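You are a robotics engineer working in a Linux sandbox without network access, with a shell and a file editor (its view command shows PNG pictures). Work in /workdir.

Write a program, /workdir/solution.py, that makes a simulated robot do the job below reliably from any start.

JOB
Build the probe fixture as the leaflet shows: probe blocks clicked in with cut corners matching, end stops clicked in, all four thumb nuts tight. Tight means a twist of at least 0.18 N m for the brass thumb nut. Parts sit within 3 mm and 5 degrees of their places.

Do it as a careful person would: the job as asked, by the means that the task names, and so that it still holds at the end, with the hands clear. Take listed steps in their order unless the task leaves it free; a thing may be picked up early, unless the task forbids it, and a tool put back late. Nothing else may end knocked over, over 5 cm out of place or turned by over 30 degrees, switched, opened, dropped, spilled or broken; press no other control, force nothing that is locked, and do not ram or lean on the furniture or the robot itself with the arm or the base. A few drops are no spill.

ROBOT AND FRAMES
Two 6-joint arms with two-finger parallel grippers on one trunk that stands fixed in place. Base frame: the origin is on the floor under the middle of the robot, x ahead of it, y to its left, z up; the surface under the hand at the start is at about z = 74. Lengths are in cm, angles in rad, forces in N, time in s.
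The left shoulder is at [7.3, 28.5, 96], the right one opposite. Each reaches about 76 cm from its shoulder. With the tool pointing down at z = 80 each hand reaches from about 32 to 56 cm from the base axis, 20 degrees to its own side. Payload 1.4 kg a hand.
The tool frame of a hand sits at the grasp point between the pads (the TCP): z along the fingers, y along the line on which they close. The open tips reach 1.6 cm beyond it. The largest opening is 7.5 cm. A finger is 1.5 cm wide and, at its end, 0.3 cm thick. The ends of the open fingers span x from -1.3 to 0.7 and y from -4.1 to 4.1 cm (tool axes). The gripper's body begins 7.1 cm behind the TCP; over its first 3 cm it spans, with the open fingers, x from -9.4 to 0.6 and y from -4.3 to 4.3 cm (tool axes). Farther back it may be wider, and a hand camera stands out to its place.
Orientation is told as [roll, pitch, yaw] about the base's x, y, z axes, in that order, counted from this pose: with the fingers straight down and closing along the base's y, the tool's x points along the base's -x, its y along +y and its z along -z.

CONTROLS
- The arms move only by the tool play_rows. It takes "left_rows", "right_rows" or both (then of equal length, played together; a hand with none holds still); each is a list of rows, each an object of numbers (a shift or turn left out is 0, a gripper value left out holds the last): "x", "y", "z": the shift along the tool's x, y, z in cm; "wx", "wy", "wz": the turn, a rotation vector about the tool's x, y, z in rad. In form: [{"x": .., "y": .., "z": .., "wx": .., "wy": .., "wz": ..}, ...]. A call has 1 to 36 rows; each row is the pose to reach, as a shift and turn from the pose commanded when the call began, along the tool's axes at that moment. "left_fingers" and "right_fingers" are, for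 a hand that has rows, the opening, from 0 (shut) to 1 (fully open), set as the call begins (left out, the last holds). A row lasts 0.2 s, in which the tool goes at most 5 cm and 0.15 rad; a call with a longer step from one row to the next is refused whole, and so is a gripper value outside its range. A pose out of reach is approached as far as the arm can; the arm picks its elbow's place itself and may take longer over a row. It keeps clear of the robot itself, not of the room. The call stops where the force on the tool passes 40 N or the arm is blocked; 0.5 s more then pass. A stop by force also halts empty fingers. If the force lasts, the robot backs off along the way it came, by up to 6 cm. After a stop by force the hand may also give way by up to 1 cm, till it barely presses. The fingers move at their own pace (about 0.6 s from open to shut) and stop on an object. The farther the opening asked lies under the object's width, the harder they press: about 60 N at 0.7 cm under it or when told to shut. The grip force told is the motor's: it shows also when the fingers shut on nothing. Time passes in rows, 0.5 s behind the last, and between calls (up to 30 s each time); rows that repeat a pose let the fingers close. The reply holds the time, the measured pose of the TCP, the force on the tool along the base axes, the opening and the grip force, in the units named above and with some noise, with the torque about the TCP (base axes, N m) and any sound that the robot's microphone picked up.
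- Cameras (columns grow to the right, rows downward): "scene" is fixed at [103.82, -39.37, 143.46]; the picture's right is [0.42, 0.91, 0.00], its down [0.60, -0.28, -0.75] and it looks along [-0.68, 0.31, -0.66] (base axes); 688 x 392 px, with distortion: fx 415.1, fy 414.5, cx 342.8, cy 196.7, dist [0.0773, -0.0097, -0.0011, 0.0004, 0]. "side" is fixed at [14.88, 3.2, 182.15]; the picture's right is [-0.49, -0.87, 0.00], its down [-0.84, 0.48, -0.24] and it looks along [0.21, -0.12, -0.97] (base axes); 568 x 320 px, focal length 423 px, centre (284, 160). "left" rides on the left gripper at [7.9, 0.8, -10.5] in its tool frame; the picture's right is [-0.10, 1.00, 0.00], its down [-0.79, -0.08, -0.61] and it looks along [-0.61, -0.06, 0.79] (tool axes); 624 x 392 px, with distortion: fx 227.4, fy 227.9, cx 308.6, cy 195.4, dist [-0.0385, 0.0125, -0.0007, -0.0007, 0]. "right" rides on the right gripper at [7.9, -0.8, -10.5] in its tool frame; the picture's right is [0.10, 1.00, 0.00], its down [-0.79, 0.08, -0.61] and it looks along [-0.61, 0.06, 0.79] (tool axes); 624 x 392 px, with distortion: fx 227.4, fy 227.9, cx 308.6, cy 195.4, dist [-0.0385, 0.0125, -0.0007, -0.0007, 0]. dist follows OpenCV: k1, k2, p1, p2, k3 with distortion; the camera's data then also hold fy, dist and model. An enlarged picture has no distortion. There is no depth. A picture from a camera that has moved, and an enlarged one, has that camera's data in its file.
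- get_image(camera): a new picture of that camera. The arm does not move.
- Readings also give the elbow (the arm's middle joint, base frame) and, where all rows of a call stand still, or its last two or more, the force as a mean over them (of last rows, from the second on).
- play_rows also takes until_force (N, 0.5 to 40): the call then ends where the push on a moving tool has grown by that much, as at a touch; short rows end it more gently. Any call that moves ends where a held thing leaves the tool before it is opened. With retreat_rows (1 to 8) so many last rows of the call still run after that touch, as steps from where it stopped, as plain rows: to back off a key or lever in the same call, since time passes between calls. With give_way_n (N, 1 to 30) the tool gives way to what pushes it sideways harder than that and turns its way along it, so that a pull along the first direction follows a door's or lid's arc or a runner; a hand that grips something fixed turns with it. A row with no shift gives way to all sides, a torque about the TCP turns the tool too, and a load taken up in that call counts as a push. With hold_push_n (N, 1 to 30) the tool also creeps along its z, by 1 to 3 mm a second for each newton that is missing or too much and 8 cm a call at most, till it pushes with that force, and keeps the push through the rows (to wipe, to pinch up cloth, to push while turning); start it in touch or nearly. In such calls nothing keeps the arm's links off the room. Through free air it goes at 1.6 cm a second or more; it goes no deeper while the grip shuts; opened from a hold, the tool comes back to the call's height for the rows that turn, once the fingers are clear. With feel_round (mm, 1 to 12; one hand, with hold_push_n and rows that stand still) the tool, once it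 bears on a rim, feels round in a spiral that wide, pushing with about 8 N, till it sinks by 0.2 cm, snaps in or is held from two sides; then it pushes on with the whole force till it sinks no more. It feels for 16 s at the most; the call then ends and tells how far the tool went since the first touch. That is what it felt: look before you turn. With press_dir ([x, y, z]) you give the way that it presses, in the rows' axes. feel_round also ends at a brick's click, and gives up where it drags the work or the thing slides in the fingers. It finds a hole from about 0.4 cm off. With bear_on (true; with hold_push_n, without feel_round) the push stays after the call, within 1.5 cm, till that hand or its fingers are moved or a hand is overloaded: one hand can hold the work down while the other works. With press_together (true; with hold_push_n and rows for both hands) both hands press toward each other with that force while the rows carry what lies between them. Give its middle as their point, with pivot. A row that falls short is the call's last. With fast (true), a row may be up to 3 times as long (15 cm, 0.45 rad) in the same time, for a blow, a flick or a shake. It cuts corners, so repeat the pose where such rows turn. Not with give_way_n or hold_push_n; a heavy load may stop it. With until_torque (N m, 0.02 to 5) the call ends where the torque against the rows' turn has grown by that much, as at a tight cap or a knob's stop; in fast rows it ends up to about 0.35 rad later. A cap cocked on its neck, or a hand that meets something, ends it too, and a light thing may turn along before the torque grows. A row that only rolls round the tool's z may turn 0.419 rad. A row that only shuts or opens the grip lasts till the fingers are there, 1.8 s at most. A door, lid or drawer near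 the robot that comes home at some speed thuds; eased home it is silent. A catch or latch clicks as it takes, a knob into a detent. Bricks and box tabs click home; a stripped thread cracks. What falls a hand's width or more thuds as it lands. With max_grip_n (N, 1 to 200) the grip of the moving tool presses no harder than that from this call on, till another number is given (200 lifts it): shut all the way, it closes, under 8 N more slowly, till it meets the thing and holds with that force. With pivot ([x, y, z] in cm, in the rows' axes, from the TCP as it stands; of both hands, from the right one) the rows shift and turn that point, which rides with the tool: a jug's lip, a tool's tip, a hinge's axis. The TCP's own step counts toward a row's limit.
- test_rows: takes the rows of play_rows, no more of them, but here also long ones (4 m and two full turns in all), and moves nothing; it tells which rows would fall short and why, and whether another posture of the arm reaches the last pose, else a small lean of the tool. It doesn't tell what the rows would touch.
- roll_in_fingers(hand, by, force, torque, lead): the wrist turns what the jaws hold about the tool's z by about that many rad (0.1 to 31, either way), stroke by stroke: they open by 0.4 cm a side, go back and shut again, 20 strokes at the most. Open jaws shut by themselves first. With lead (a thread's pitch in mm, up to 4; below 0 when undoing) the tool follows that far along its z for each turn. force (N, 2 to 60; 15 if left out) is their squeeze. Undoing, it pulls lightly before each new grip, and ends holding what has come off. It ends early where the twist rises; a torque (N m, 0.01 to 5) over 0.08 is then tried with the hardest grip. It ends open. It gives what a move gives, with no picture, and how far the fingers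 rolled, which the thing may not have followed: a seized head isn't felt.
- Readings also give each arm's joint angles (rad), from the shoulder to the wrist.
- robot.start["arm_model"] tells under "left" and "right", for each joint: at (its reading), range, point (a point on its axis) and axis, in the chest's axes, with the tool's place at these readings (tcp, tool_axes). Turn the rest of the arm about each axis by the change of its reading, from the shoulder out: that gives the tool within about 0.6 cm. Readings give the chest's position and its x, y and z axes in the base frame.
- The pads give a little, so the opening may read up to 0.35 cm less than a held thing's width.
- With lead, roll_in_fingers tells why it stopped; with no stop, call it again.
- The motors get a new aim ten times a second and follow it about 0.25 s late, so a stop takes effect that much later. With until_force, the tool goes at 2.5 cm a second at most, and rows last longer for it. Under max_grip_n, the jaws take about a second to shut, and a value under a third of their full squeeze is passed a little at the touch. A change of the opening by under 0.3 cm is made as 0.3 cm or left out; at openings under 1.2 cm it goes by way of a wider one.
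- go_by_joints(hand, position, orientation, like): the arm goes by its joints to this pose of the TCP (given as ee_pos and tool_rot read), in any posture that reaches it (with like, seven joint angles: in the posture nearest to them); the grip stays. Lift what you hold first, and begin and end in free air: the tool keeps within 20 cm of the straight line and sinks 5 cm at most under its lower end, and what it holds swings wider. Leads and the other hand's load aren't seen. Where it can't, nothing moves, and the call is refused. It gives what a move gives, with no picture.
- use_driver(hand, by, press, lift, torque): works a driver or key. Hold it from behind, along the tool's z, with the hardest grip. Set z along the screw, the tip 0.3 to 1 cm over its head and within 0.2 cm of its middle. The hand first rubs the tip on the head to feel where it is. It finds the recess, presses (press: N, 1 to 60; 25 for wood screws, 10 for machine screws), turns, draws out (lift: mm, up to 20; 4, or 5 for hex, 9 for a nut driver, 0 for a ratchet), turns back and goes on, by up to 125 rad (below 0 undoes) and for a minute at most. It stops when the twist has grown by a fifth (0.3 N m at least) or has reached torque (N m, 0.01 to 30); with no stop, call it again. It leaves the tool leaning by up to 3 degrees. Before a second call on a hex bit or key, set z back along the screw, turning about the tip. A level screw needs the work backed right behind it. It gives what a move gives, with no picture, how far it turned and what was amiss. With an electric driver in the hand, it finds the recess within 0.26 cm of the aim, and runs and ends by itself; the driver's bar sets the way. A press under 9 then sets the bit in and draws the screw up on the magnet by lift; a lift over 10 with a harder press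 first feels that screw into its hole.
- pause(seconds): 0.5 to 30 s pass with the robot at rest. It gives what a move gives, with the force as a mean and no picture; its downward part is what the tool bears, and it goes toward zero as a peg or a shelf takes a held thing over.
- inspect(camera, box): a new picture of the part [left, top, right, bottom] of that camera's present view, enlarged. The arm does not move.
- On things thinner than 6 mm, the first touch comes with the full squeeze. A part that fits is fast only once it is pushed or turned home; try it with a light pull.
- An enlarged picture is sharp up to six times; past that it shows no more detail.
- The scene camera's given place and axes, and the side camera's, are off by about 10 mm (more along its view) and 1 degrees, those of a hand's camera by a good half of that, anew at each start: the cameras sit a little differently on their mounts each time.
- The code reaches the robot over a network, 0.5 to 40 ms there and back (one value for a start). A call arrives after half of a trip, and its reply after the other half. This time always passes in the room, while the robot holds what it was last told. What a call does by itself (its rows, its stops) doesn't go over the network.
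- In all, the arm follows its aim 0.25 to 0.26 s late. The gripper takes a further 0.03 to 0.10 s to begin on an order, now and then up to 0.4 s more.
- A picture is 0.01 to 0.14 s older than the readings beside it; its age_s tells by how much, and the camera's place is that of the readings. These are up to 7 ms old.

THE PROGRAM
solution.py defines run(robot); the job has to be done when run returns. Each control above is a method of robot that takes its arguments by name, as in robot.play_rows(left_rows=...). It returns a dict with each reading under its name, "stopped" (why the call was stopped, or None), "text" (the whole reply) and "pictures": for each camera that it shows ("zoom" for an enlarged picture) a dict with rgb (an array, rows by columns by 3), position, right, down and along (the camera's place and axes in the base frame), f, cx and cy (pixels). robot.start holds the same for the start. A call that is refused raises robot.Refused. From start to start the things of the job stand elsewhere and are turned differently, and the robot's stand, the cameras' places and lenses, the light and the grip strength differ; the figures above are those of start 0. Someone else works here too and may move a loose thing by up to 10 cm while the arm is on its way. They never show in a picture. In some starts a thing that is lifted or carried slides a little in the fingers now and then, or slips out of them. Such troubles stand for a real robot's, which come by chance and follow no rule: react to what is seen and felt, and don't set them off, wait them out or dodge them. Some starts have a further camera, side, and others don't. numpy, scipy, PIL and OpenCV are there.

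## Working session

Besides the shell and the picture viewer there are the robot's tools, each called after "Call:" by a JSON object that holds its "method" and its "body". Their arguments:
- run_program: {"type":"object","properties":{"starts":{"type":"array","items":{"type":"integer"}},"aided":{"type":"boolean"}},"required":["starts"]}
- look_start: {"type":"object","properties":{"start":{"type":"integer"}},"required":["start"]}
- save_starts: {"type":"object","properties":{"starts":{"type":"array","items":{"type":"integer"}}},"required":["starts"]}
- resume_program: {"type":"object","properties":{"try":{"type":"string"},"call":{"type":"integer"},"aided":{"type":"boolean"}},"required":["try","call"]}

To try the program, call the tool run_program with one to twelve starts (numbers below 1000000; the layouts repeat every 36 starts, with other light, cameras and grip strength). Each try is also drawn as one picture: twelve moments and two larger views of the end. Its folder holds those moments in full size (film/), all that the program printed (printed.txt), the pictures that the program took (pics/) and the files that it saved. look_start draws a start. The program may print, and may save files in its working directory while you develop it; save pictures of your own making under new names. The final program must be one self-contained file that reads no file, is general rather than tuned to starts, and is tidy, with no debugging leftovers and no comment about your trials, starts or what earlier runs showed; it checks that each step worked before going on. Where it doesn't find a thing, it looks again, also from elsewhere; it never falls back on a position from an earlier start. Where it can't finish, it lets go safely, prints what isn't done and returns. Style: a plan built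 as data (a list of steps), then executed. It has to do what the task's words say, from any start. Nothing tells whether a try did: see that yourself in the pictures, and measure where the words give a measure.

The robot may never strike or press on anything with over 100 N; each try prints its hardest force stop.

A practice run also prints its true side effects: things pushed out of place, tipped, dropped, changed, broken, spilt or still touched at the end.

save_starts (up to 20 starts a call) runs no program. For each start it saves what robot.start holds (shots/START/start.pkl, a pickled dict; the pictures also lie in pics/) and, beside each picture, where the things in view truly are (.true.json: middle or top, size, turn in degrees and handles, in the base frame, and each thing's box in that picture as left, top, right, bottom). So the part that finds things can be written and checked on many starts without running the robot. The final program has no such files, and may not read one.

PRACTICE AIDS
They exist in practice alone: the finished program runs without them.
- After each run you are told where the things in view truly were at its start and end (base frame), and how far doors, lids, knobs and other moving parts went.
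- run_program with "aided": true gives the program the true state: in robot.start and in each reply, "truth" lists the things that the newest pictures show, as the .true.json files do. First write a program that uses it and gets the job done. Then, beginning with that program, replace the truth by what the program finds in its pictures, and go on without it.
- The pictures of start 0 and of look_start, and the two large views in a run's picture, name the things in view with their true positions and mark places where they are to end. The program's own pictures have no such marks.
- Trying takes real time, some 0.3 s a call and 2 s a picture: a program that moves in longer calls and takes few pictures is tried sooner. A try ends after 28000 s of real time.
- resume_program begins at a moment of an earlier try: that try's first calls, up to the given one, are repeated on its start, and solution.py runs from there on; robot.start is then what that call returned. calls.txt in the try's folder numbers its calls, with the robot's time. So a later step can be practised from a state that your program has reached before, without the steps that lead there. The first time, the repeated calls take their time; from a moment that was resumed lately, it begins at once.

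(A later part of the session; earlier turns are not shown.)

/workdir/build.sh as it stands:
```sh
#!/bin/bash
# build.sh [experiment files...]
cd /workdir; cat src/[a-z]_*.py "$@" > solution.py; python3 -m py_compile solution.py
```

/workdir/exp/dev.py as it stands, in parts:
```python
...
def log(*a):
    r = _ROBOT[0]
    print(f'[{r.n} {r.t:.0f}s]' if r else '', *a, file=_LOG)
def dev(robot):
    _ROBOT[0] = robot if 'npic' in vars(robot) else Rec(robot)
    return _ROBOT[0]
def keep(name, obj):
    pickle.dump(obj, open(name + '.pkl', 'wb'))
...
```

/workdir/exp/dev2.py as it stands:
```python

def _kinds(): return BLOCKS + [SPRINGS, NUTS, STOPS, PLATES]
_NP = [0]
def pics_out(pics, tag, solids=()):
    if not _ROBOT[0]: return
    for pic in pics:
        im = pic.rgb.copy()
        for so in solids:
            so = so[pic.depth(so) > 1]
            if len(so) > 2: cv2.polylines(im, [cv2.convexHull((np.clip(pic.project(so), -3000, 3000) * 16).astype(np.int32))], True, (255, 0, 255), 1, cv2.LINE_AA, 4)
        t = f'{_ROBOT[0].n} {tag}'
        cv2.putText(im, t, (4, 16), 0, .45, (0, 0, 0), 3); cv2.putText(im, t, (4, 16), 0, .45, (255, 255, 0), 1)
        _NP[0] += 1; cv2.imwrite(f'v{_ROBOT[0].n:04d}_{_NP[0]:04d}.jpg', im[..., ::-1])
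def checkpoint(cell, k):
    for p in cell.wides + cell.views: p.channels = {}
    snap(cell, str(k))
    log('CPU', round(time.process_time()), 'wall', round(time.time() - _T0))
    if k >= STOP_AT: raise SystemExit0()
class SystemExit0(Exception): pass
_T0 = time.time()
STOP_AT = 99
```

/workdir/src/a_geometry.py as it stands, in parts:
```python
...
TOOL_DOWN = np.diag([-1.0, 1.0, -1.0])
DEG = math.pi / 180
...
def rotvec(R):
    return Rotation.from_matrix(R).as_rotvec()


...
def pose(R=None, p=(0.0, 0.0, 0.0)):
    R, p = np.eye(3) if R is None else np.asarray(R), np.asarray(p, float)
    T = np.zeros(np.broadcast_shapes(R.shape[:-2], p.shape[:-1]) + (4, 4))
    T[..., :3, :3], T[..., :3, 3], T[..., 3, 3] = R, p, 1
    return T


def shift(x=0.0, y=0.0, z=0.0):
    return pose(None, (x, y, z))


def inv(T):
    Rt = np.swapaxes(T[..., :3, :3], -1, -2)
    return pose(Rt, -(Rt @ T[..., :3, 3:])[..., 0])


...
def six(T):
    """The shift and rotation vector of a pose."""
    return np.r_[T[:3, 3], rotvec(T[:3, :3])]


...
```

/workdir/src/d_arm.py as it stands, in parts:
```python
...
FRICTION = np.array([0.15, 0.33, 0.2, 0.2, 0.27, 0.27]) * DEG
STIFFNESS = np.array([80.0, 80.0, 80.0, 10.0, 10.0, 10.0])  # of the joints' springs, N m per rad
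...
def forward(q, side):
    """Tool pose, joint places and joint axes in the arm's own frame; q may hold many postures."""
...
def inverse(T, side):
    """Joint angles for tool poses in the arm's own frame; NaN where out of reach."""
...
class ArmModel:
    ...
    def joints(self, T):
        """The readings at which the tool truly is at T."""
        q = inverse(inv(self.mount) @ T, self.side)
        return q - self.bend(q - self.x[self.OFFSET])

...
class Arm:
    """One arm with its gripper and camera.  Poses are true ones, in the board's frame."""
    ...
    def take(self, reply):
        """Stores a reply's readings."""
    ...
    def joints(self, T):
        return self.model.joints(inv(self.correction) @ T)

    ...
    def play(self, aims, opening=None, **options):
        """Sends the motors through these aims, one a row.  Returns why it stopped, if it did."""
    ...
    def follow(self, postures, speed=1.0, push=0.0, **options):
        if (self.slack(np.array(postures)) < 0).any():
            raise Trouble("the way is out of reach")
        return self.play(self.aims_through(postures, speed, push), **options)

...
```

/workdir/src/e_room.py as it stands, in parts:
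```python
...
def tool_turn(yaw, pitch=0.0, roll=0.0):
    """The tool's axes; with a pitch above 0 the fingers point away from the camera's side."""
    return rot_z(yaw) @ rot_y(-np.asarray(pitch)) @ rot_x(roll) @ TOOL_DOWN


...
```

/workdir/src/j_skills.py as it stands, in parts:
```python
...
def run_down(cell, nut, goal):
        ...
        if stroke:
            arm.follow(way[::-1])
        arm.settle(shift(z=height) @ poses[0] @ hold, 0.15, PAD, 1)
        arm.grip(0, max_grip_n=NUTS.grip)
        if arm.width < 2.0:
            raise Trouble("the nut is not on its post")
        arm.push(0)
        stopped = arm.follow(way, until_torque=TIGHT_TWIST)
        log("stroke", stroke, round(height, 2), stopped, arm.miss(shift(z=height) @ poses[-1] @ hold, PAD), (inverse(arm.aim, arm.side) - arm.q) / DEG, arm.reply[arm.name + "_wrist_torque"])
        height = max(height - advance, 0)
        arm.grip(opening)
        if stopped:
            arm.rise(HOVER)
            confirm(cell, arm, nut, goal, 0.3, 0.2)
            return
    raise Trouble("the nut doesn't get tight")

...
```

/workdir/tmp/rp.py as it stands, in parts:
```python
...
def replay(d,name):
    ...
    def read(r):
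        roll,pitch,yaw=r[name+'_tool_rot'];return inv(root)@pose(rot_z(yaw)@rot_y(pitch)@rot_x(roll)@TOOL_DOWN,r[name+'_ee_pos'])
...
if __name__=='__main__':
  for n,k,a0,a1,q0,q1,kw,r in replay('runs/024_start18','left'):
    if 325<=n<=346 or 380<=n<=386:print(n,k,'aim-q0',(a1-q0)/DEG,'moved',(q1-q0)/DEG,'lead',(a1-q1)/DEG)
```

```bash
cd /workdir && cat > tmp/t.py <<'E'
__name__='x';exec(open('/workdir/tmp/rp.py').read())
rows=[]
for name,side in (('left',-1),('right',1)):
  for n,k,a0,a1,q0,q1,kw,r in replay('runs/024_start18',name):
    T,places,axes=forward(q1,side)
    F,M=np.array(r[name+'_force']),np.array(r[name+'_wrist_torque'])
    tau=-(axes*(np.cross(T[:3,3]-places,F)/100+M)).sum(-1)
    lead=tau/STIFFNESS
    E=forward(a1,side)[0]@inv(forward(q1+lead,side)[0])
    res=(forward(a1,side)[0]-forward(q1+lead,side)[0])[:3,3]*10
    rows.append((n,k,q1[2],*((a1-q1)/DEG),*(lead/DEG),*res,side))
    if name=='left' and (317<=n<=346 or 380<=n<=386):print(n,k,'mine',(a1-q1)/DEG,'true',lead/DEG,'res',res,rotvec(E[:3,:3])/DEG)
R=np.array(rows)
for lo,hi in ((0,.9),(.9,1.1),(1.1,1.4),(1.4,3)):
    m=(R[:,2]>lo)&(R[:,2]<=hi);d=R[m,3:9]-R[m,9:15];print(lo,hi,m.sum(),'med',np.median(d,0),'mad',1.48*np.median(np.abs(d-np.median(d,0)),0))
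E
OMP_NUM_THREADS=1 python3 tmp/t.py
```

```text
317 36 mine [ 0.01  0.04  0.31 -0.17 -0.31  0.72] true [-0.33 -0.49 -0.97 -6.81 -0.45  1.11] res [-33.88  -0.15  -4.14] [ 0.61  8.37 -0.74]
318 5 mine [-0.03  0.27  0.38 -0.33 -0.47  0.78] true [ 0.31  0.42  1.13  8.6   0.13 -1.57] res [40.32 -1.51 -7.63] [-0.41 -9.48  2.73]
321 3 mine [-0.37 -0.    0.43 -0.12 -0.66  0.35] true [-0.   -0.02 -0.12 -1.11 -0.27  0.35] res [-5.89  1.96 -0.65] [-0.35  1.56  0.42]
322 3 mine [-0.17 -0.64  1.82 -1.28 -0.51 -0.03] true [-0.28  0.41  0.17 -0.61  1.32  0.06] res [-2.29 -5.86  3.63] [-1.83 -0.05  0.07]
325 1 mine [ 0.07 -0.77  0.55 -0.57 -0.41  0.62] true [ 0.06 -0.38 -0.31 -1.   -0.85  0.31] res [-4.56  1.11 -0.21] [0.49 0.95 0.23]
326 1 mine [ 0.04 -0.77  0.58 -0.34 -0.09  0.63] true [ -0.62  -0.61  -1.39 -10.28   0.47   1.64] res [-50.03  -5.77  -0.79] [-0.4  11.58 -1.63]
327 1 mine [ 0.1  -0.83  1.3  -0.68 -0.17  0.54] true [-0.12  0.27  0.26  1.2   0.88 -0.39] res [ 5.8  -5.16  3.97] [-0.95 -1.77  0.85]
328 1 mine [-0.06 -0.98  1.69 -1.14 -0.32  0.25] true [-0.01 -0.1  -0.1  -0.45  0.15  0.06] res [-3.07 -0.94  0.37] [-0.44  0.26  0.29]
329 1 mine [ 0.14 -0.87  0.9  -0.44 -0.35  0.37] true [ 0.34  0.16  0.48  3.81 -0.74 -0.44] res [17.9   1.7   1.14] [ 0.38 -4.73  0.91]
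330 1 mine [ 0.02 -0.71  0.65 -0.22 -0.28  0.58] true [ 0.39 -0.38 -0.32 -1.06 -1.91  0.34] res [-6.37  7.46 -1.95] [1.69 1.47 0.39]
331 3 mine [ 0.02  0.53  0.73 -0.97 -0.02  0.31] true [ 0.41  1.83  2.27 12.01  1.65 -1.93] res [61.63 -4.34 -5.66] [ -1.36 -15.43   2.98]
332 3 mine [ 0.    0.38  0.31 -0.59  0.7   0.36] true [ 0.03  0.76  0.83  3.79  1.15 -0.83] res [21.38 -2.   -0.48] [-0.32 -5.09  1.26]
333 3 mine [ 0.03 -0.64  1.47 -0.92  0.    0.32] true [ 0.36  0.56  0.83  5.02  0.17 -1.2 ] res [24.53  0.81 -0.6 ] [-0.02 -6.25  1.83]
334 3 mine [ 0.05 -0.85  0.84 -0.31 -0.01  0.28] true [-0.15 -0.97 -1.26 -7.19 -0.97  1.35] res [-38.01   2.15  -5.38] [ 1.06  8.89 -1.32]
335 1 mine [ 0.15 -0.87  0.77 -0.24 -0.28  0.55] true [ 0.62  0.59  1.48 11.33 -0.55 -2.27] res [52.56  1.36 -4.71] [  0.55 -13.27   3.09]
336 3 mine [ 0.18  0.63 -0.41  0.26 -0.2   0.53] true [ 0.08  0.15 -0.   -0.93 -0.25  0.27] res [-3.99 -0.61 -1.09] [0.12 1.31 0.15]
339 1 mine [ 0.21 -0.46  0.14 -0.1   0.04  0.6 ] true [ 0.4   0.59  1.22  8.52  0.17 -1.43] res [42.4  -1.22 -0.28] [ -0.04 -10.44   2.17]
340 1 mine [ 0.06 -0.42 -0.22  0.37 -0.38  0.43] true [ 0.68  0.92  2.   14.48 -0.43 -2.06] res [68.43  1.01 -6.79] [  0.1  -17.27   2.96]
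341 1 mine [-0.28 -0.52 -0.09  0.06 -0.37 -0.02] true [ -0.37  -0.86  -1.63 -11.09  -0.53   1.99] res [-54.12   1.9   -3.62] [ 0.44 12.68 -2.08]
342 1 mine [-0.14 -0.62  0.17 -0.08 -0.35  0.37] true [ -0.21  -0.53  -1.36 -10.24  -0.56   1.61] res [-48.55   1.53  -0.36] [ 0.44 11.38 -1.3 ]
343 1 mine [ 0.05 -0.8   0.51 -0.21 -0.26  0.37] true [ 0.08 -0.13 -0.25 -1.71 -0.6   0.38] res [-7.76  1.48  3.31] [ 0.39  1.57 -0.02]
344 1 mine [-0.11 -0.86  0.73 -0.22 -0.06  0.33] true [ 0.1   0.58  0.85  5.06  0.57 -0.98] res [25.94 -1.37  5.36] [-0.56 -6.63  1.6 ]
345 3 mine [-0.04  0.4   1.03 -0.66 -0.24  0.14] true [ 0.35  1.63  1.27  3.63  0.83 -0.54] res [22.29 -1.07  5.64] [-1.1  -5.62  1.26]
346 3 mine [ 0.07  0.31  0.48 -0.69  0.63  0.08] true [-0.07  0.25 -0.21 -3.42  0.46  0.31] res [-14.65  -0.1   -0.73] [ 0.25  3.44 -0.38]
380 1 mine [-0.14 -0.55  0.06  0.06 -0.45  0.13] true [ 0.33  0.38  0.88  6.38 -0.07 -1.21] res [31.71  1.23  1.95] [-0.29 -7.79  1.83]
381 1 mine [-0.22  0.41 -0.25  0.53 -0.39  0.46] true [ 0.32  0.59  1.32  9.68  0.15 -1.53] res [43.99  0.61 -6.64] [ -0.3  -10.48   2.57]
382 1 mine [-0.15 -0.48  1.09 -0.41 -0.21  0.62] true [ 0.19  0.54  1.25  9.41  0.69 -2.01] res [42.53 -1.89 -5.71] [ -0.43 -10.48   3.07]
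383 1 mine [ 0.01 -1.6   2.86 -1.7  -0.25  0.66] true [-0.12 -0.43 -0.55 -3.02 -0.49  0.61] res [-17.75  -0.03  -2.07] [ 0.33  3.56 -0.11]
384 1 mine [-0.1  -1.64  2.   -1.06 -0.1   0.6 ] true [ 0.23  0.59  1.02  6.85  0.52 -1.38] res [33.12 -0.78  3.74] [-0.4  -8.77  2.35]
385 1 mine [-0.11 -1.63  1.68 -1.08 -0.    0.54] true [-0.05 -0.7  -1.16 -7.64 -0.65  1.11] res [-36.83   3.41   0.14] [ 0.83  8.33 -0.54]
386 3 mine [-0.21 -1.14  1.88 -1.09 -0.45  0.44] true [ 0.11  0.08  0.07  0.2  -0.24  0.01] res [0.57 1.72 2.04] [-0.16 -0.61  0.76]
0 0.9 115 med [-0.05 -0.27  0.33 -0.67 -0.08  0.26] mad [0.37 0.98 1.4  7.03 0.74 1.26]
0.9 1.1 62 med [ 0.01  0.18 -0.18  1.03 -0.03 -0.03] mad [0.19 0.58 0.84 4.34 0.52 0.64]
1.1 1.4 16 med [ 0.04  0.34 -0.28  0.46  0.05 -0.11] mad [0.16 0.68 0.5  3.37 0.61 0.42]
1.4 3 115 med [-0.    0.08 -0.03 -0.15 -0.03  0.02] mad [0.22 0.46 0.54 2.41 0.8  0.5 ]
```

```bash
cd /workdir && cat > exp/p2.py <<'E'

def run(robot):
    robot = dev(robot)
    a=Arm(robot,'right',np.eye(4));l=Arm(robot,'left',np.eye(4))
    l.follow([l.joints(pose(TOOL_DOWN,[28,45,100]))])
    rng=np.random.default_rng(0);out=[]
    def rec(tag,q0):
        c=inverse(a.aim,1);out.append((tag,c,q0,a.q));log(tag,'aim-q0',(c-q0)/DEG,'lead',(c-a.q)/DEG,'cart',six(inv(a.read)@a.aim)[:3]*10)
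    for x,y in ((50.5,-31),(44,-28)):
        T=pose(tool_turn(0.5,0.2),[x,y,88]);qT=a.joints(T);log('posture',qT)
        q0=a.q;a.follow([qT]);rec('go',q0)
        for k in range(3):
            q0=a.q;a.play([a.aim]*2);rec('same',q0)
        for k in range(8):
            q0=a.q;a.play([a.aim@shift(*rng.normal(0,.03,3))]);rec('tiny',q0)
        for k in range(8):
            q0=a.q;a.play([a.aim@shift(*rng.normal(0,.25,3))]);rec('small',q0)
            q0=a.q;a.play([a.aim]);rec('same',q0)
        for k in range(8):
            c=a.joints(T@shift(*rng.normal(0,.25,3)));q0=a.q
            amp=np.repeat([2.2,-1.9,1.6,-1.35,1.15,-1.0,0.85,-0.7,0],1+k%2)
            a.play(forward(c+amp[:,None]*FRICTION*[1,1,-1,1,1,1],1)[0]);rec(f'dither{k%2}',q0)
        for k in range(6):
            P=T@shift(*rng.normal(0,.25,3));q0=a.q
            a.take(robot.go_by_joints(hand='right',position=P[:3,3].tolist(),orientation=Rotation.from_matrix(P[:3,:3]@TOOL_DOWN).as_euler('xyz').tolist()))
            a.aim=inv(a.root)@P;rec('joints',q0)
    keep('out',out)
E
./build.sh exp/dev.py exp/dev2.py exp/p2.py
```

```text
(no output)
```

Call:
{"method": "run_program", "body": {"starts": [18]}}

```text
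start 18: the program ran to its end; ended at 107 s after 85 calls; force stops 0; side effects: none; picture: runs/025_start18/film.png
truly, at the start (base frame, cm): white floating plate middle [32.5, 40.2, 75.3], turned -85.0 degrees; steel spring middle [33.8, 22.1, 75.3], turned -131.0 degrees; steel spring middle [34.7, -34.3, 75.3], turned -13.0 degrees; steel spring middle [29.8, 2.8, 75.3], turned -150.0 degrees; steel spring middle [50.3, -30.1, 75.3], turned 154.0 degrees; red probe block middle [49.0, -17.0, 76.3], turned -91.0 degrees; yellow probe block middle [31.7, 8.0, 75.5], turned 20.0 degrees; blue probe block middle [49.1, -11.5, 76.3], turned -91.0 degrees; green probe block middle [39.3, -32.8, 75.5], turned 166.0 degrees; brass thumb nut middle [29.8, 16.4, 75.0], turned 85.0 degrees; orange end stop middle [43.4, -5.9, 75.8], turned -91.0 degrees; brass thumb nut middle [32.9, -11.3, 75.7], turned -91.0 degrees; orange end stop middle [43.3, -11.4, 75.8], turned -91.0 degrees; brass thumb nut middle [32.8, -16.8, 75.7], turned -91.0 degrees; orange end stop middle [43.2, -16.9, 75.8], turned -91.0 degrees; brass thumb nut middle [26.1, -29.1, 75.0], turned 85.0 degrees
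truly, at the end (base frame, cm): white floating plate middle [32.5, 40.2, 75.3], turned -85.0 degrees; steel spring middle [33.8, 22.1, 75.3], turned -131.0 degrees; steel spring middle [34.7, -34.3, 75.3], turned -13.0 degrees; steel spring middle [29.8, 2.8, 75.3], turned -150.0 degrees; steel spring middle [50.3, -30.1, 75.3], turned 154.0 degrees; red probe block middle [49.0, -17.0, 76.3], turned -91.0 degrees; yellow probe block middle [31.7, 8.0, 75.5], turned 20.0 degrees; blue probe block middle [49.1, -11.5, 76.3], turned -91.0 degrees; green probe block middle [39.3, -32.8, 75.5], turned 166.0 degrees; brass thumb nut middle [29.8, 16.4, 75.0], turned 85.0 degrees; orange end stop middle [43.4, -5.9, 75.8], turned -91.0 degrees; brass thumb nut middle [32.9, -11.3, 75.7], turned -91.0 degrees; orange end stop middle [43.3, -11.4, 75.8], turned -91.0 degrees; brass thumb nut middle [32.8, -16.8, 75.7], turned -91.0 degrees; orange end stop middle [43.2, -16.9, 75.8], turned -91.0 degrees; brass thumb nut middle [26.1, -29.1, 75.0], turned 85.0 degrees
```

```bash
cd /workdir && cut -d']' -f2- runs/025_start18/log.txt | tr -s ' '
```

```text
 posture [-0.01 0.71 1.25 1.01 1.47 -0.5 ]
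 go aim-q0 [ 24.41 35.29 -32.51 -12.77 -6.49 -4.17] lead [ 0.18 0.66 -0.52 -0.09 -0.35 -0.31] cart [-2.4 0.85 3.11]
 same aim-q0 [ 0.18 0.66 -0.52 -0.09 -0.35 -0.31] lead [ 0.21 0.77 -0.67 0.02 -0.27 -0.18] cart [-2.4 0.93 3.32]
 same aim-q0 [ 0.21 0.77 -0.67 0.02 -0.27 -0.18] lead [ 0.21 0.77 -0.67 0.02 -0.27 -0.18] cart [-2.4 0.93 3.32]
 same aim-q0 [ 0.21 0.77 -0.67 0.02 -0.27 -0.18] lead [ 0.2 0.74 -0.62 0.01 -0.27 -0.19] cart [-2.27 0.89 3.3 ]
 tiny aim-q0 [ 0.19 0.76 -0.6 -0.03 -0.27 -0.19] lead [ 0.17 0.38 -0.13 -0.07 -0.25 -0.21] cart [-0.9 1.44 2.5 ]
 tiny aim-q0 [ 0.16 0.4 -0.14 -0.08 -0.25 -0.23] lead [ 0.22 0.41 -0.12 -0.1 -0.26 -0.28] cart [-1.08 1.73 2.75]
 tiny aim-q0 [ 0.23 0.27 0.08 -0.16 -0.26 -0.28] lead [ 0.14 0.25 0.09 -0.16 -0.25 -0.25] cart [-0.3 1.44 2.36]
 tiny aim-q0 [ 0.14 0.35 -0.09 -0.07 -0.25 -0.25] lead [ 0.14 0.35 -0.09 -0.07 -0.25 -0.25] cart [-0.68 1.25 2.37]
 tiny aim-q0 [ 0.17 0.47 -0.42 0.13 -0.25 -0.22] lead [ 0.05 0.3 -0.02 -0.04 -0.36 -0.28] cart [-0.13 1.15 2.25]
 tiny aim-q0 [ 0.05 0.36 -0.15 0.03 -0.36 -0.29] lead [ 0.07 0.44 -0.26 0.13 -0.24 -0.21] cart [-0.28 0.89 2.25]
 tiny aim-q0 [ 0.1 0.37 -0.15 0.08 -0.23 -0.19] lead [ 0.1 0.37 -0.15 0.08 -0.23 -0.19] cart [-0.16 1.21 2.21]
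 tiny aim-q0 [ 0.06 0.32 -0.02 0.01 -0.24 -0.23] lead [ 0. 0.3 0.02 -0.01 -0.24 -0.23] cart [0.52 0.7 2.26]
 small aim-q0 [-0.13 -0.35 0.8 -0.13 -0.26 -0.36] lead [-0.04 -0.42 0.35 -0.19 -0.28 -0.38] cart [-0.28 0.28 -1.52]
 same aim-q0 [-0.04 -0.42 0.35 -0.19 -0.28 -0.38] lead [-0.11 -0.4 0.25 -0.12 -0.27 -0.33] cart [-0.19 -0.21 -1.85]
 small aim-q0 [-0.08 0.27 -0.86 0.32 -0.26 -0.31] lead [-0.03 0.32 -0.63 0.35 -0.34 -0.29] cart [-1.44 -0.1 -0.08]
 same aim-q0 [-0.03 0.32 -0.63 0.35 -0.34 -0.29] lead [-0.03 0.32 -0.63 0.36 -0.36 -0.4 ] cart [-1.44 -0.1 -0.08]
 small aim-q0 [ 0.06 0.89 -1.8 0.95 -0.35 -0.31] lead [-0.12 0.21 -0.25 0.28 -0.37 -0.34] cart [ 0.32 -0.01 0.48]
 same aim-q0 [-0.12 0.21 -0.25 0.28 -0.37 -0.34] lead [-0.07 0.28 -0.27 0.33 -0.29 -0.24] cart [0.43 0.35 0.86]
 small aim-q0 [-0.08 -0.01 0.48 -0.13 -0.29 -0.25] lead [-0. 0.03 -0.04 0.09 -0.31 -0.27] cart [-0.19 0.68 0.11]
 same aim-q0 [-0. 0.03 -0.04 0.09 -0.31 -0.27] lead [-0.04 -0.07 0.06 -0.01 -0.25 -0.29] cart [-0.1 0.2 -0.21]
 small aim-q0 [ 0.05 0.47 -0.5 -0. -0.23 -0.21] lead [ 0.01 0.51 -0.67 0.13 -0.22 -0.13] cart [-1.87 -0.48 1.26]
 same aim-q0 [ 0.01 0.51 -0.67 0.13 -0.22 -0.13] lead [ 0.02 0.49 -0.61 0.09 -0.22 -0.12] cart [-1.81 -0.34 1.35]
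 small aim-q0 [-0.5 0.43 0.52 -0.93 -0.31 -0.63] lead [-0.24 0.27 0.06 -0.07 -0.4 -0.52] cart [ 1.18 -0.8 2.14]
 same aim-q0 [-0.24 0.27 0.06 -0.07 -0.4 -0.52] lead [-0.23 0.32 -0.2 0.15 -0.4 -0.5 ] cart [ 0.72 -0.86 1.42]
 small aim-q0 [-0.21 -0.57 1.6 -0.77 -0.39 -0.49] lead [-0.28 -0.54 -0.04 -0.1 -0.35 -0.52] cart [-1.49 -2.07 -3.95]
 same aim-q0 [-0.28 -0.54 -0.04 -0.1 -0.35 -0.52] lead [-0.25 -0.59 0.03 -0.12 -0.35 -0.49] cart [-1.43 -1.8 -4.06]
 small aim-q0 [ 0.26 -0.47 0.9 -1.16 -0.26 0.01] lead [-0.03 -0.25 -0.13 -0.08 -0.28 -0.18] cart [-1.97 -0.31 -2.07]
 same aim-q0 [-0.03 -0.25 -0.13 -0.08 -0.28 -0.18] lead [ 0.01 -0.24 -0.22 -0.01 -0.27 -0.14] cart [-2.26 -0.09 -2.32]
 dither0 aim-q0 [-0.09 -1.92 0.22 1.31 0.01 0.18] lead [-0.02 0.11 0.03 0.06 -0.13 0.07] cart [0.59 0.51 0.87]
 dither1 aim-q0 [ 0.08 2.14 -3.55 1.61 -0.11 0.17] lead [-0.11 -0.1 -0.12 -0.09 -0.02 -0.19] cart [-0.84 -1.39 -1.16]
 dither0 aim-q0 [ 0. -0.23 -0.04 -0.06 -0. -0.08] lead [-0.07 -0.1 -0.15 0.27 -0.15 -0.13] cart [ 0.01 -0.09 -1.42]
 dither1 aim-q0 [-0.84 -0.85 0.72 0.22 -0.28 -0.89] lead [-0.02 0.02 -0.31 0.07 0.02 0.06] cart [-1.12 -0.69 -0.98]
 dither0 aim-q0 [ 0.23 1.09 -0.89 -0.44 0.07 0.31] lead [ 0.02 0.02 -0.22 0.2 -0.13 -0.03] cart [-0.58 0.4 -0.65]
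 dither1 aim-q0 [ 0.38 -0.83 0.09 0.71 -0.07 0.32] lead [-0.12 0.13 -0.47 0.29 -0.04 -0.06] cart [-0.55 -1.16 -0.99]
 dither0 aim-q0 [-0.13 -1.07 2.28 -1.26 -0.04 -0.07] lead [-0.16 -0.15 0.2 -0.28 0.07 0.03] cart [ 0.28 -1.42 -0.33]
 dither1 aim-q0 [ 0.06 2.22 -4.21 1.73 0.11 0.25] lead [-0.05 0.06 -0.82 0.41 -0.08 -0.08] cart [-2.36 -1.24 -2.72]
 joints aim-q0 [-0.68 -1.17 2.27 -1.39 -0.19 -0.7 ] lead [-0.21 -0.25 -0.21 0.04 -0.19 -0.33] cart [-1.1 -1.79 -2.58]
 joints aim-q0 [ 0.11 0.79 -2.74 1.49 -0.13 -0.02] lead [-0.02 0.53 -0.08 0.14 -0.12 -0.02] cart [1.47 0.68 3.4 ]
 joints aim-q0 [ 0.49 -1.18 2.54 -0.82 -0.04 0.48] lead [ 0.2 -0.69 0.09 -0.19 -0.1 0.1 ] cart [-2.95 1.02 -4.23]
 joints aim-q0 [-0.4 0.16 -2.15 1.25 -0.2 -0.49] lead [-0.06 0.25 -0.44 0.22 -0.17 -0.23] cart [-0.76 -0.57 0.06]
 joints aim-q0 [ 0.36 0.59 -0.15 -0.45 -0.09 0.19] lead [ 0.11 0.35 -0.05 -0.3 -0.12 0.05] cart [-1. 0.58 2.64]
 joints aim-q0 [-0.63 -0.31 1.99 -1.6 -0.25 -0.68] lead [-0.23 -0.36 0.51 -0.37 -0.19 -0.26] cart [ 0.86 -1.04 -0.6 ]
 posture [ 0.06 0.45 1.66 0.85 1.49 -0.43]
 go aim-q0 [ 4.59 -15.28 22.77 -8.45 0.91 4.62] lead [ 0.23 -0.08 -0.06 -0.28 0.07 0.13] cart [-2.17 0.59 -0.35]
 same aim-q0 [ 0.23 -0.08 -0.06 -0.28 0.07 0.13] lead [ 0.23 -0.11 -0.05 -0.3 0.04 0.14] cart [-2.34 0.63 -0.53]
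 same aim-q0 [ 0.23 -0.11 -0.05 -0.3 0.04 0.14] lead [ 0.22 -0.11 -0.05 -0.3 0.04 0.12] cart [-2.3 0.54 -0.54]
 same aim-q0 [ 0.22 -0.11 -0.05 -0.3 0.04 0.12] lead [ 0.22 -0.11 -0.05 -0.3 0.04 0.12] cart [-2.3 0.54 -0.54]
 tiny aim-q0 [ 0.28 -0.16 -0.03 -0.29 0.05 0.19] lead [ 0.2 -0.17 -0.05 -0.2 0.08 0.22] cart [-1.97 0.58 -0.95]
 tiny aim-q0 [ 0.23 -0.11 -0.08 -0.24 0.09 0.25] lead [ 0.19 -0.2 0.01 -0.13 0.13 0.19] cart [-1.31 0.59 -1.02]
 tiny aim-q0 [ 0.15 -0.23 -0.04 -0.05 0.12 0.16] lead [ 0.18 -0.13 -0.16 0.08 0.16 0.12] cart [-1.24 0.42 -1.32]
 tiny aim-q0 [ 0.23 -0.05 -0.24 0.07 0.17 0.17] lead [ 0.23 -0.05 -0.24 0.07 0.17 0.17] cart [-1.66 0.57 -1.02]
 tiny aim-q0 [ 0.19 0.02 -0.28 0.05 0.17 0.13] lead [ 0.19 0.04 -0.31 0.06 0.17 0.13] cart [-1.8 0.2 -0.74]
 tiny aim-q0 [ 0.18 0.14 -0.44 0.08 0.16 0.13] lead [ 0.18 0.03 -0.29 -0.05 0.12 0.13] cart [-2.16 0.12 -0.67]
 tiny aim-q0 [ 0.23 0.11 -0.49 0.06 0.13 0.18] lead [ 0.27 0.29 -0.48 0.12 0.12 0.19] cart [-2.17 0.7 0.25]
 tiny aim-q0 [ 0.26 0.3 -0.46 0.1 0.12 0.19] lead [ 0.24 0.22 -0.31 0.02 0.12 0.16] cart [-1.66 0.7 0.42]
 small aim-q0 [-0.08 0.46 0.25 -0.75 0.06 -0.15] lead [ 0.05 0.28 0.33 -0.17 0.1 -0.12] cart [2. 0.61 2.83]
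 same aim-q0 [ 0.05 0.28 0.33 -0.17 0.1 -0.12] lead [ 0.01 0.24 0.27 -0.17 0.05 -0.15] cart [1.59 0.33 2.41]
 small aim-q0 [ 0.22 0.05 1.34 -1.05 0.09 0.06] lead [ 0.09 0.18 -0. -0.16 0.06 0.01] cart [-0.31 0.21 1.21]
 same aim-q0 [ 0.09 0.18 -0. -0.16 0.06 0.01] lead [ 0.09 0.2 -0.05 -0.13 0.06 0.01] cart [-0.41 0.17 1.13]
 small aim-q0 [ 0.25 -0.3 0.83 -0.52 0.09 0.18] lead [ 0.12 -0.29 0. -0.13 0.05 0.02] cart [-1.46 0.17 -1.53]
 same aim-q0 [ 0.12 -0.29 0. -0.13 0.05 0.02] lead [ 0.14 -0.31 -0.03 -0.1 0.11 0.1 ] cart [-1.61 0.12 -1.8 ]
 small aim-q0 [ 0.28 0.13 -1.3 0.72 0.14 0.24] lead [ 0.19 0.18 -0.54 0.28 0.17 0.18] cart [-1.99 0.15 -0.8 ]
 same aim-q0 [ 0.19 0.18 -0.54 0.28 0.17 0.18] lead [ 0.2 0.19 -0.53 0.26 0.17 0.19] cart [-2.02 0.24 -0.69]
 small aim-q0 [ 0.49 0.6 -1.64 0.93 0.23 0.47] lead [ 0.18 0.48 -0.34 0.28 0.16 0.18] cart [0.01 0.85 1.64]
 same aim-q0 [ 0.18 0.48 -0.34 0.28 0.16 0.18] lead [ 0.21 0.49 -0.34 0.28 0.16 0.21] cart [-0.09 1.02 1.65]
 small aim-q0 [ 0.02 1.23 -1.43 0.63 0.13 0.03] lead [ 0.03 0.25 -0.28 0.31 0.19 0.04] cart [ 0.35 -0.23 0.37]
 same aim-q0 [ 0.03 0.25 -0.28 0.31 0.19 0.04] lead [ 0.1 0.25 -0.23 0.27 0.18 0.01] cart [0.25 0.26 0.59]
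 small aim-q0 [ 0.49 -0.2 0.48 -0.03 0.25 0.39] lead [ 0.28 -0.17 0.24 0.14 0.19 0.19] cart [ 0.98 2.08 -0.22]
 same aim-q0 [ 0.28 -0.17 0.24 0.14 0.19 0.19] lead [ 0.33 -0.21 0.31 0.07 0.3 0.24] cart [ 0.98 2.08 -0.22]
 small aim-q0 [ 0.68 -0.66 1.79 -0.98 0.37 0.58] lead [ 0.27 -0.4 -0.07 0.06 0.36 0.28] cart [-1.56 0.56 -2.59]
 same aim-q0 [ 0.27 -0.4 -0.07 0.06 0.36 0.28] lead [ 0.27 -0.49 -0.01 -0.02 0.32 0.29] cart [-1.79 0.69 -2.85]
 dither0 aim-q0 [-0.26 0.12 -2.31 2.01 -0.03 -0.35] lead [-0.01 -0.1 -0.09 0.09 0.09 0.06] cart [-0.32 -0.34 -1. ]
 dither1 aim-q0 [-0.71 -1.11 1.75 -0.69 -0.04 -0.63] lead [-0.17 -0.21 0.05 0.16 -0.15 -0.11] cart [ 0.67 -0.41 -1.21]
 dither0 aim-q0 [-0.47 -0.56 -0.77 1.36 -0.2 -0.4 ] lead [-0.01 -0.24 0.12 -0.02 0.16 0.17] cart [ 0.24 -0.22 -1.07]
 dither1 aim-q0 [ 0. 0.79 0.28 -1.21 0.16 0.18] lead [ 0.09 -0.37 0.48 -0.26 0.18 0.27] cart [ 0.81 0.74 -0.47]
 dither0 aim-q0 [ 0.36 -0.98 0.24 0.57 0.23 0.53] lead [ 0.11 -0.36 0.02 0.19 0.22 0.18] cart [-0.16 0.42 -2.24]
 dither1 aim-q0 [ 0.1 -0.4 -0.32 0.56 0.21 0.16] lead [-0.09 -0.23 0.1 0.1 -0.07 -0.25] cart [ 0.54 -0.25 -1.12]
 dither0 aim-q0 [-0.23 -0.48 0.74 -0.28 -0.1 -0.39] lead [-0.08 -0.33 0.13 0.02 -0.01 -0.23] cart [ 0.21 -0.47 -1.63]
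 dither1 aim-q0 [ 0.56 0.92 -1.53 0.37 0.1 0.4 ] lead [ 0.07 0.06 -0.4 0.4 0.28 0.01] cart [-0.47 -0.48 -1.25]
 joints aim-q0 [-0.39 -0.06 1.22 -1.06 0.2 -0.45] lead [-0.12 0. -0.05 0.05 0.13 -0.29] cart [ 0.41 -1.3 -0.3 ]
 joints aim-q0 [-0.19 -1.11 -0.28 1.39 0.12 -0.35] lead [-0.05 -0.26 -0.15 0.41 0.14 -0.21] cart [ 0.35 -0.58 -2.39]
 joints aim-q0 [ 0.05 -0.54 1.94 -1.41 0.16 -0.12] lead [ 0.05 -0.34 0.16 -0.14 0.15 -0.04] cart [-0.4 -0.25 -1.42]
 joints aim-q0 [ 0.27 0.17 -1.18 0.68 0.19 0.18] lead [ 0.17 0.11 -0.44 0.28 0.25 0.12] cart [-1.4 -0.03 -0.91]
 joints aim-q0 [-0.33 -0.35 -0.77 1.11 0.16 -0.38] lead [-0.05 -0.25 -0.57 0.5 0.15 -0.08] cart [-1.67 -1.28 -3.76]
 joints aim-q0 [-0.67 0.29 -0.6 0.05 0.03 -0.69] lead [ 0.02 0.26 -0.59 0.06 0.03 -0.13] cart [-2.54 -1.21 -0.39]
```

```bash
cd /workdir && cat > exp/p2.py <<'E'

def run(robot):
    robot = dev(robot)
    a=Arm(robot,'left',np.eye(4))
    q=np.array([0.03,0.95,0.87,1.4,1.4,0.99])
    a.follow([q-[0,.05,0,0,0,0]]);a.follow([q])
    def ramp_(tag,f,n):
        A=a.aim;q0=a.q;c0=inverse(A,-1);P0=a.read
        for k in range(1,n+1):
            a.play([f(A,k)]);log(tag,k,'aim',(inverse(a.aim,-1)-c0)/DEG,'q',(a.q-q0)/DEG,(a.read-P0)[:3,3]*10)
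    ramp_('z',lambda A,k:shift(z=-.025*k)@A,22)
    ramp_('x',lambda A,k:shift(x=-.025*k)@A,22)
    ramp_('j6',lambda A,k:forward(inverse(A,-1)+np.eye(6)[5]*k*.1*DEG,-1)[0],14)
E
./build.sh exp/dev.py exp/dev2.py exp/p2.py
```

```text
(no output)
```

Call:
{"method": "run_program", "body": {"starts": [18]}}

```text
start 18: the program ran to its end; ended at 46 s after 60 calls; force stops 0; side effects: none; picture: runs/026_start18/film.png
truly, at the start (base frame, cm): white floating plate middle [32.5, 40.2, 75.3], turned -85.0 degrees; steel spring middle [33.8, 22.1, 75.3], turned -131.0 degrees; steel spring middle [34.7, -34.3, 75.3], turned -13.0 degrees; steel spring middle [29.8, 2.8, 75.3], turned -150.0 degrees; steel spring middle [50.3, -30.1, 75.3], turned 154.0 degrees; red probe block middle [49.0, -17.0, 76.3], turned -91.0 degrees; yellow probe block middle [31.7, 8.0, 75.5], turned 20.0 degrees; blue probe block middle [49.1, -11.5, 76.3], turned -91.0 degrees; green probe block middle [39.3, -32.8, 75.5], turned 166.0 degrees; brass thumb nut middle [29.8, 16.4, 75.0], turned 85.0 degrees; orange end stop middle [43.4, -5.9, 75.8], turned -91.0 degrees; brass thumb nut middle [32.9, -11.3, 75.7], turned -91.0 degrees; orange end stop middle [43.3, -11.4, 75.8], turned -91.0 degrees; brass thumb nut middle [32.8, -16.8, 75.7], turned -91.0 degrees; orange end stop middle [43.2, -16.9, 75.8], turned -91.0 degrees; brass thumb nut middle [26.1, -29.1, 75.0], turned 85.0 degrees
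truly, at the end (base frame, cm): white floating plate middle [32.5, 40.2, 75.3], turned -85.0 degrees; steel spring middle [33.8, 22.1, 75.3], turned -131.0 degrees; steel spring middle [34.7, -34.3, 75.3], turned -13.0 degrees; steel spring middle [29.8, 2.8, 75.3], turned -150.0 degrees; steel spring middle [50.3, -30.1, 75.3], turned 154.0 degrees; red probe block middle [49.0, -17.0, 76.3], turned -91.0 degrees; yellow probe block middle [31.7, 8.0, 75.5], turned 20.0 degrees; blue probe block middle [49.1, -11.5, 76.3], turned -91.0 degrees; green probe block middle [39.3, -32.8, 75.5], turned 166.0 degrees; brass thumb nut middle [29.8, 16.4, 75.0], turned 85.0 degrees; orange end stop middle [43.4, -5.9, 75.8], turned -91.0 degrees; brass thumb nut middle [32.9, -11.3, 75.7], turned -91.0 degrees; orange end stop middle [43.3, -11.4, 75.8], turned -91.0 degrees; brass thumb nut middle [32.8, -16.8, 75.7], turned -91.0 degrees; orange end stop middle [43.2, -16.9, 75.8], turned -91.0 degrees; brass thumb nut middle [26.1, -29.1, 75.0], turned 85.0 degrees
```

```bash
cd /workdir && cut -d']' -f2- runs/026_start18/log.txt | tr -s ' '
```

```text
 z 1 aim [ 0. 0. 0.05 -0.06 0. 0. ] q [ 0.07 -0.07 0.13 -0.18 0.06 0.03] [ 0.2 -0.4 -0.2]
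 z 2 aim [ 0. 0. 0.11 -0.11 0. 0. ] q [ 0.07 -0.07 0.16 -0.2 0.06 0.03] [ 0.2 -0.4 -0.3]
 z 3 aim [ 0. 0.01 0.16 -0.17 0. 0. ] q [ 0.04 -0.15 0.5 -0.36 -0. 0.04] [-0.4 -0.3 -1. ]
 z 4 aim [ 0. 0.01 0.21 -0.22 0. 0. ] q [ 0.04 -0.15 0.5 -0.36 -0. 0.04] [-0.4 -0.3 -1. ]
 z 5 aim [ 0. 0.01 0.27 -0.28 0. 0. ] q [ 0.1 -0.04 0.66 -0.47 -0.04 0.08] [-0.8 -0.9 -2.4]
 z 6 aim [ 0. 0.01 0.32 -0.33 0. 0. ] q [ 0.12 0.07 0.48 -0.31 0.02 0.08] [-0.9 -0.9 -2.5]
 z 7 aim [ 0. 0.01 0.37 -0.38 0. 0. ] q [ 0.12 0.07 0.5 -0.33 0.02 0.08] [-0.9 -0.9 -2.6]
 z 8 aim [ 0. 0.02 0.42 -0.44 0. 0. ] q [ 0.12 0.07 0.5 -0.33 0.02 0.08] [-0.9 -0.9 -2.6]
 z 9 aim [ 0. 0.02 0.47 -0.49 0. 0. ] q [ 0.12 -0.02 0.77 -0.67 0.05 0.1 ] [-0.5 -0.8 -3.2]
 z 10 aim [ 0. 0.02 0.53 -0.55 0. 0. ] q [ 0.12 -0.06 0.84 -0.7 0.05 0.1 ] [-0.6 -0.8 -3.2]
 z 11 aim [ 0. 0.03 0.58 -0.6 0. 0. ] q [ 0.05 -0.12 0.9 -0.71 0.05 0.15] [-0.6 -0.3 -3. ]
 z 12 aim [ 0. 0.03 0.63 -0.66 0. 0. ] q [ 0.06 -0.08 0.83 -0.68 0.05 0.16] [-0.5 -0.4 -3. ]
 z 13 aim [ 0. 0.03 0.68 -0.71 0. 0. ] q [ 0.06 -0.08 0.85 -0.71 0.05 0.16] [-0.5 -0.4 -3.1]
 z 14 aim [ 0. 0.03 0.73 -0.77 0. 0. ] q [ 0.12 -0.02 0.87 -0.83 0.02 0.11] [-0.3 -0.9 -3.7]
 z 15 aim [ 0. 0.04 0.78 -0.82 0. 0. ] q [ 0.13 -0.01 0.86 -0.78 0.05 0.17] [-0.4 -0.9 -3.7]
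 z 16 aim [ 0. 0.04 0.83 -0.87 0. 0. ] q [ 0.04 0.07 0.71 -0.71 0.05 0.14] [-0.1 -0.2 -3.7]
 z 17 aim [ 0. 0.04 0.89 -0.93 0. 0. ] q [-0.02 -0.03 1.06 -1.04 -0.01 0.09] [ 0. 0.1 -4.4]
 z 18 aim [ 0. 0.05 0.94 -0.98 0. 0. ] q [ 0.01 -0.07 1.17 -1.03 0.05 0.11] [-0.5 0. -4.6]
 z 19 aim [ 0. 0.05 0.99 -1.04 0. 0. ] q [ 0.06 -0.07 1.21 -1.08 0.05 0.16] [-0.5 -0.4 -4.8]
 z 20 aim [ 0. 0.05 1.04 -1.09 0. 0. ] q [ 0.14 0.08 1.29 -1.16 0.01 0.21] [-0.8 -1.1 -6.2]
 z 21 aim [ 0. 0.06 1.09 -1.14 0. 0. ] q [ 0.12 0.01 1.45 -1.24 0.01 0.2 ] [-1. -1. -6.3]
 z 22 aim [ 0. 0.06 1.14 -1.2 0. 0. ] q [ 0.12 0.01 1.47 -1.26 0.01 0.2 ] [-1. -1. -6.4]
 x 1 aim [ 0. -0.09 0.16 -0.08 -0. 0. ] q [-0.02 -0.18 0.56 -0.26 -0.06 -0.03] [-1. 0. -0.8]
 x 2 aim [ 0. -0.18 0.33 -0.15 -0. 0. ] q [-0.02 -0.18 0.58 -0.28 -0.06 -0.03] [-1. 0. -0.9]
 x 3 aim [ 0. -0.27 0.49 -0.23 -0. 0. ] q [-0.03 -0.29 1.39 -0.68 0.07 0.01] [-2.6 0.5 -3.5]
 x 4 aim [ 0. -0.35 0.66 -0.3 -0. 0. ] q [ 0.1 -0.32 1.42 -0.52 0.03 0. ] [-3.5 -0.6 -3.2]
 x 5 aim [ 0. -0.44 0.82 -0.38 -0. 0. ] q [-0.01 -0.52 1.8 -0.8 -0.03 0.02] [-3.5 0.1 -3.3]
 x 6 aim [ 0. -0.53 0.98 -0.45 -0. 0. ] q [ 0.02 -0.58 1.83 -0.84 0.06 0.06] [-3.4 0.1 -3.1]
 x 7 aim [ 0.01 -0.62 1.14 -0.53 -0. 0.01] q [ 0.02 -0.54 1.77 -0.81 0.06 0.06] [-3.3 0.1 -3.1]
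 x 8 aim [ 0.01 -0.7 1.3 -0.6 -0. 0.01] q [-0.04 -0.51 1.68 -0.75 0.07 0. ] [-3.2 0.6 -3. ]
 x 9 aim [ 0.01 -0.79 1.46 -0.67 -0. 0.01] q [-0.03 -0.54 1.75 -0.78 0.07 0.01] [-3.3 0.5 -3. ]
 x 10 aim [ 0.01 -0.87 1.62 -0.75 -0. 0.01] q [ 0.01 -0.61 1.86 -0.92 0. 0.07] [-3.1 0. -2.9]
 x 11 aim [ 0.01 -0.96 1.78 -0.82 -0. 0.01] q [-0.1 -0.56 1.76 -0.79 0.06 0.06] [-3.2 1. -2.9]
 x 12 aim [ 0.01 -1.05 1.93 -0.89 -0. 0.01] q [-0.09 -0.53 1.68 -0.74 0.06 0.07] [-3.1 0.9 -2.8]
 x 13 aim [ 0.01 -1.13 2.09 -0.96 -0. 0.01] q [-0.08 -0.67 2.05 -1.06 0. 0.04] [-3.2 0.7 -3.3]
 x 14 aim [ 0.01 -1.22 2.25 -1.03 -0. 0.01] q [-0.08 -0.7 2.13 -1.11 0. 0.04] [-3.3 0.7 -3.4]
 x 15 aim [ 0.01 -1.3 2.4 -1.11 -0. 0.01] q [-0.1 -0.76 2.18 -0.94 -0.03 -0.01] [-4.1 0.8 -3. ]
 x 16 aim [ 0.01 -1.38 2.56 -1.18 -0. 0.01] q [ 0.06 -0.97 2.4 -1.12 -0. 0.12] [-4.1 -0.4 -2.4]
 x 17 aim [ 0.01 -1.47 2.71 -1.25 -0. 0.01] q [-0.01 -1.35 3.07 -1.41 0. 0.05] [-5.2 0.2 -2.3]
 x 18 aim [ 0.01 -1.55 2.87 -1.32 -0. 0.01] q [ 0.01 -1.31 3.05 -1.33 0.06 0.06] [-5.5 0.2 -2.5]
 x 19 aim [ 0.02 -1.64 3.02 -1.39 -0. 0.02] q [ 0.01 -1.28 2.97 -1.28 0.06 0.06] [-5.4 0.2 -2.4]
 x 20 aim [ 0.02 -1.72 3.17 -1.46 -0. 0.02] q [ 0.1 -1.46 3.44 -1.79 -0.01 0.07] [-5.2 -0.7 -3.1]
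 x 21 aim [ 0.02 -1.8 3.33 -1.53 -0. 0.02] q [ 0. -1.32 3.3 -1.56 0.06 0.05] [-5.6 0.3 -3.5]
 x 22 aim [ 0.02 -1.88 3.48 -1.6 -0. 0.02] q [-0.04 -1.35 3.37 -1.46 0.02 0.09] [-6.2 0.5 -3.4]
 j6 1 aim [ 0. 0. 0. -0. 0. 0.1] q [ 0. -0.06 0.07 -0.12 -0. -0.09] [0.2 0. 0.1]
 j6 2 aim [ 0. 0. 0. -0. 0. 0.2] q [-0.03 -0.23 0.23 -0.36 -0.09 0.09] [ 0.9 -0.1 0.7]
 j6 3 aim [ 0. 0. 0. -0. 0. 0.3] q [ 0.01 -0.16 0.12 -0.23 -0.03 0.11] [ 0.7 -0.2 0.6]
 j6 4 aim [ 0. 0. 0. -0. 0. 0.4] q [ 0.01 -0.26 0.33 -0.43 -0.1 0.13] [ 0.8 -0.4 0.5]
 j6 5 aim [ 0. 0. 0. -0. 0. 0.5] q [ 0.01 -0.26 0.33 -0.43 -0.1 0.13] [ 0.8 -0.4 0.5]
 j6 6 aim [ 0. 0. 0. -0. 0. 0.6] q [ 0.01 -0.26 0.33 -0.43 -0.1 0.13] [ 0.8 -0.4 0.5]
 j6 7 aim [ 0. 0. 0. -0. 0. 0.7] q [ 0.01 -0.26 0.31 -0.41 -0.1 0.13] [ 0.8 -0.4 0.6]
 j6 8 aim [ 0. 0. 0. -0. 0. 0.8] q [-0.07 -0.32 0.42 -0.48 0.05 0.95] [1.3 0.2 0.4]
 j6 9 aim [ 0. 0. 0. -0. 0. 0.9] q [ 0.01 -0.3 0.32 -0.36 -0. 0.91] [ 1.1 -0.5 0.8]
 j6 10 aim [ 0. 0. 0. -0. 0. 1.] q [-0.04 -0.33 0.36 -0.33 -0.04 0.86] [ 0.9 -0.2 0.9]
 j6 11 aim [ 0. 0. 0. -0. 0. 1.1] q [-0.03 -0.26 0.24 -0.28 -0.04 0.87] [ 1.1 -0.3 0.9]
 j6 12 aim [ 0. 0. 0. -0. 0. 1.2] q [ 0.05 -0.34 0.36 -0.41 0.04 1.01] [ 1.2 -0.7 0.8]
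 j6 13 aim [ 0. 0. 0. -0. 0. 1.3] q [ 0.04 -0.34 0.34 -0.39 0.04 1. ] [ 1.2 -0.6 0.9]
 j6 14 aim [ 0. 0. 0. -0. 0. 1.4] q [ 0.02 -0.09 -0.99 0.56 -0.03 1.17] [ 2.8 -0.8 4.7]
```

```bash
cd /workdir && cat > exp/p2.py <<'E'

def run(robot):
    robot = dev(robot)
    a=Arm(robot,'left',np.eye(4))
    q=np.array([0.03,0.95,0.87,1.4,1.4,0.99])
    a.follow([q-[0,.05,0,0,0,0]]);a.follow([q]);a.play([forward(q,-1)[0]])
    def seq(tag,f,n):
        for k in range(n):
            a.play(f(k));log(tag,k,'lead',(inverse(a.aim,-1)-a.q)/DEG,(a.read-a.aim)[:3,3]*10,a.force)
    F=lambda d:forward(q+np.array(d)*DEG,-1)[0]
    seq('same',lambda k:[F([0]*6)],10)
    seq('micro',lambda k:[shift(x=.002*(k%2))@F([0]*6)],10)
    seq('j6',lambda k:[F([0,0,0,0,0,3*(k%2)])],10)
    seq('j6 long',lambda k:[F([0,0,0,0,0,3*(k%2)])]*5,6)
    seq('down',lambda k:[shift(z=z)@F([0]*6) for z in (1,1,.7,.4,.2,.1,0)],8)
    seq('down slow',lambda k:[shift(z=z)@F([0]*6) for z in [1,1]+list(np.linspace(.9,0,18))+[0,0]],8)
    seq('down fast',lambda k:[shift(z=z)@F([0]*6) for z in (1,1,1,1,0)],8)
E
./build.sh exp/dev.py exp/dev2.py exp/p2.py
```

```text
(no output)
```

Call:
{"method": "run_program", "body": {"starts": [18]}}

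```text
start 18: the program ran to its end; ended at 103 s after 63 calls; force stops 0; side effects: none; picture: runs/027_start18/film.png
truly, at the start (base frame, cm): white floating plate middle [32.5, 40.2, 75.3], turned -85.0 degrees; steel spring middle [33.8, 22.1, 75.3], turned -131.0 degrees; steel spring middle [34.7, -34.3, 75.3], turned -13.0 degrees; steel spring middle [29.8, 2.8, 75.3], turned -150.0 degrees; steel spring middle [50.3, -30.1, 75.3], turned 154.0 degrees; red probe block middle [49.0, -17.0, 76.3], turned -91.0 degrees; yellow probe block middle [31.7, 8.0, 75.5], turned 20.0 degrees; blue probe block middle [49.1, -11.5, 76.3], turned -91.0 degrees; green probe block middle [39.3, -32.8, 75.5], turned 166.0 degrees; brass thumb nut middle [29.8, 16.4, 75.0], turned 85.0 degrees; orange end stop middle [43.4, -5.9, 75.8], turned -91.0 degrees; brass thumb nut middle [32.9, -11.3, 75.7], turned -91.0 degrees; orange end stop middle [43.3, -11.4, 75.8], turned -91.0 degrees; brass thumb nut middle [32.8, -16.8, 75.7], turned -91.0 degrees; orange end stop middle [43.2, -16.9, 75.8], turned -91.0 degrees; brass thumb nut middle [26.1, -29.1, 75.0], turned 85.0 degrees
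truly, at the end (base frame, cm): white floating plate middle [32.5, 40.2, 75.3], turned -85.0 degrees; steel spring middle [33.8, 22.1, 75.3], turned -131.0 degrees; steel spring middle [34.7, -34.3, 75.3], turned -13.0 degrees; steel spring middle [29.8, 2.8, 75.3], turned -150.0 degrees; steel spring middle [50.3, -30.1, 75.3], turned 154.0 degrees; red probe block middle [49.0, -17.0, 76.3], turned -91.0 degrees; yellow probe block middle [31.7, 8.0, 75.5], turned 20.0 degrees; blue probe block middle [49.1, -11.5, 76.3], turned -91.0 degrees; green probe block middle [39.3, -32.8, 75.5], turned 166.0 degrees; brass thumb nut middle [29.8, 16.4, 75.0], turned 85.0 degrees; orange end stop middle [43.4, -5.9, 75.8], turned -91.0 degrees; brass thumb nut middle [32.9, -11.3, 75.7], turned -91.0 degrees; orange end stop middle [43.3, -11.4, 75.8], turned -91.0 degrees; brass thumb nut middle [32.8, -16.8, 75.7], turned -91.0 degrees; orange end stop middle [43.2, -16.9, 75.8], turned -91.0 degrees; brass thumb nut middle [26.1, -29.1, 75.0], turned 85.0 degrees
```

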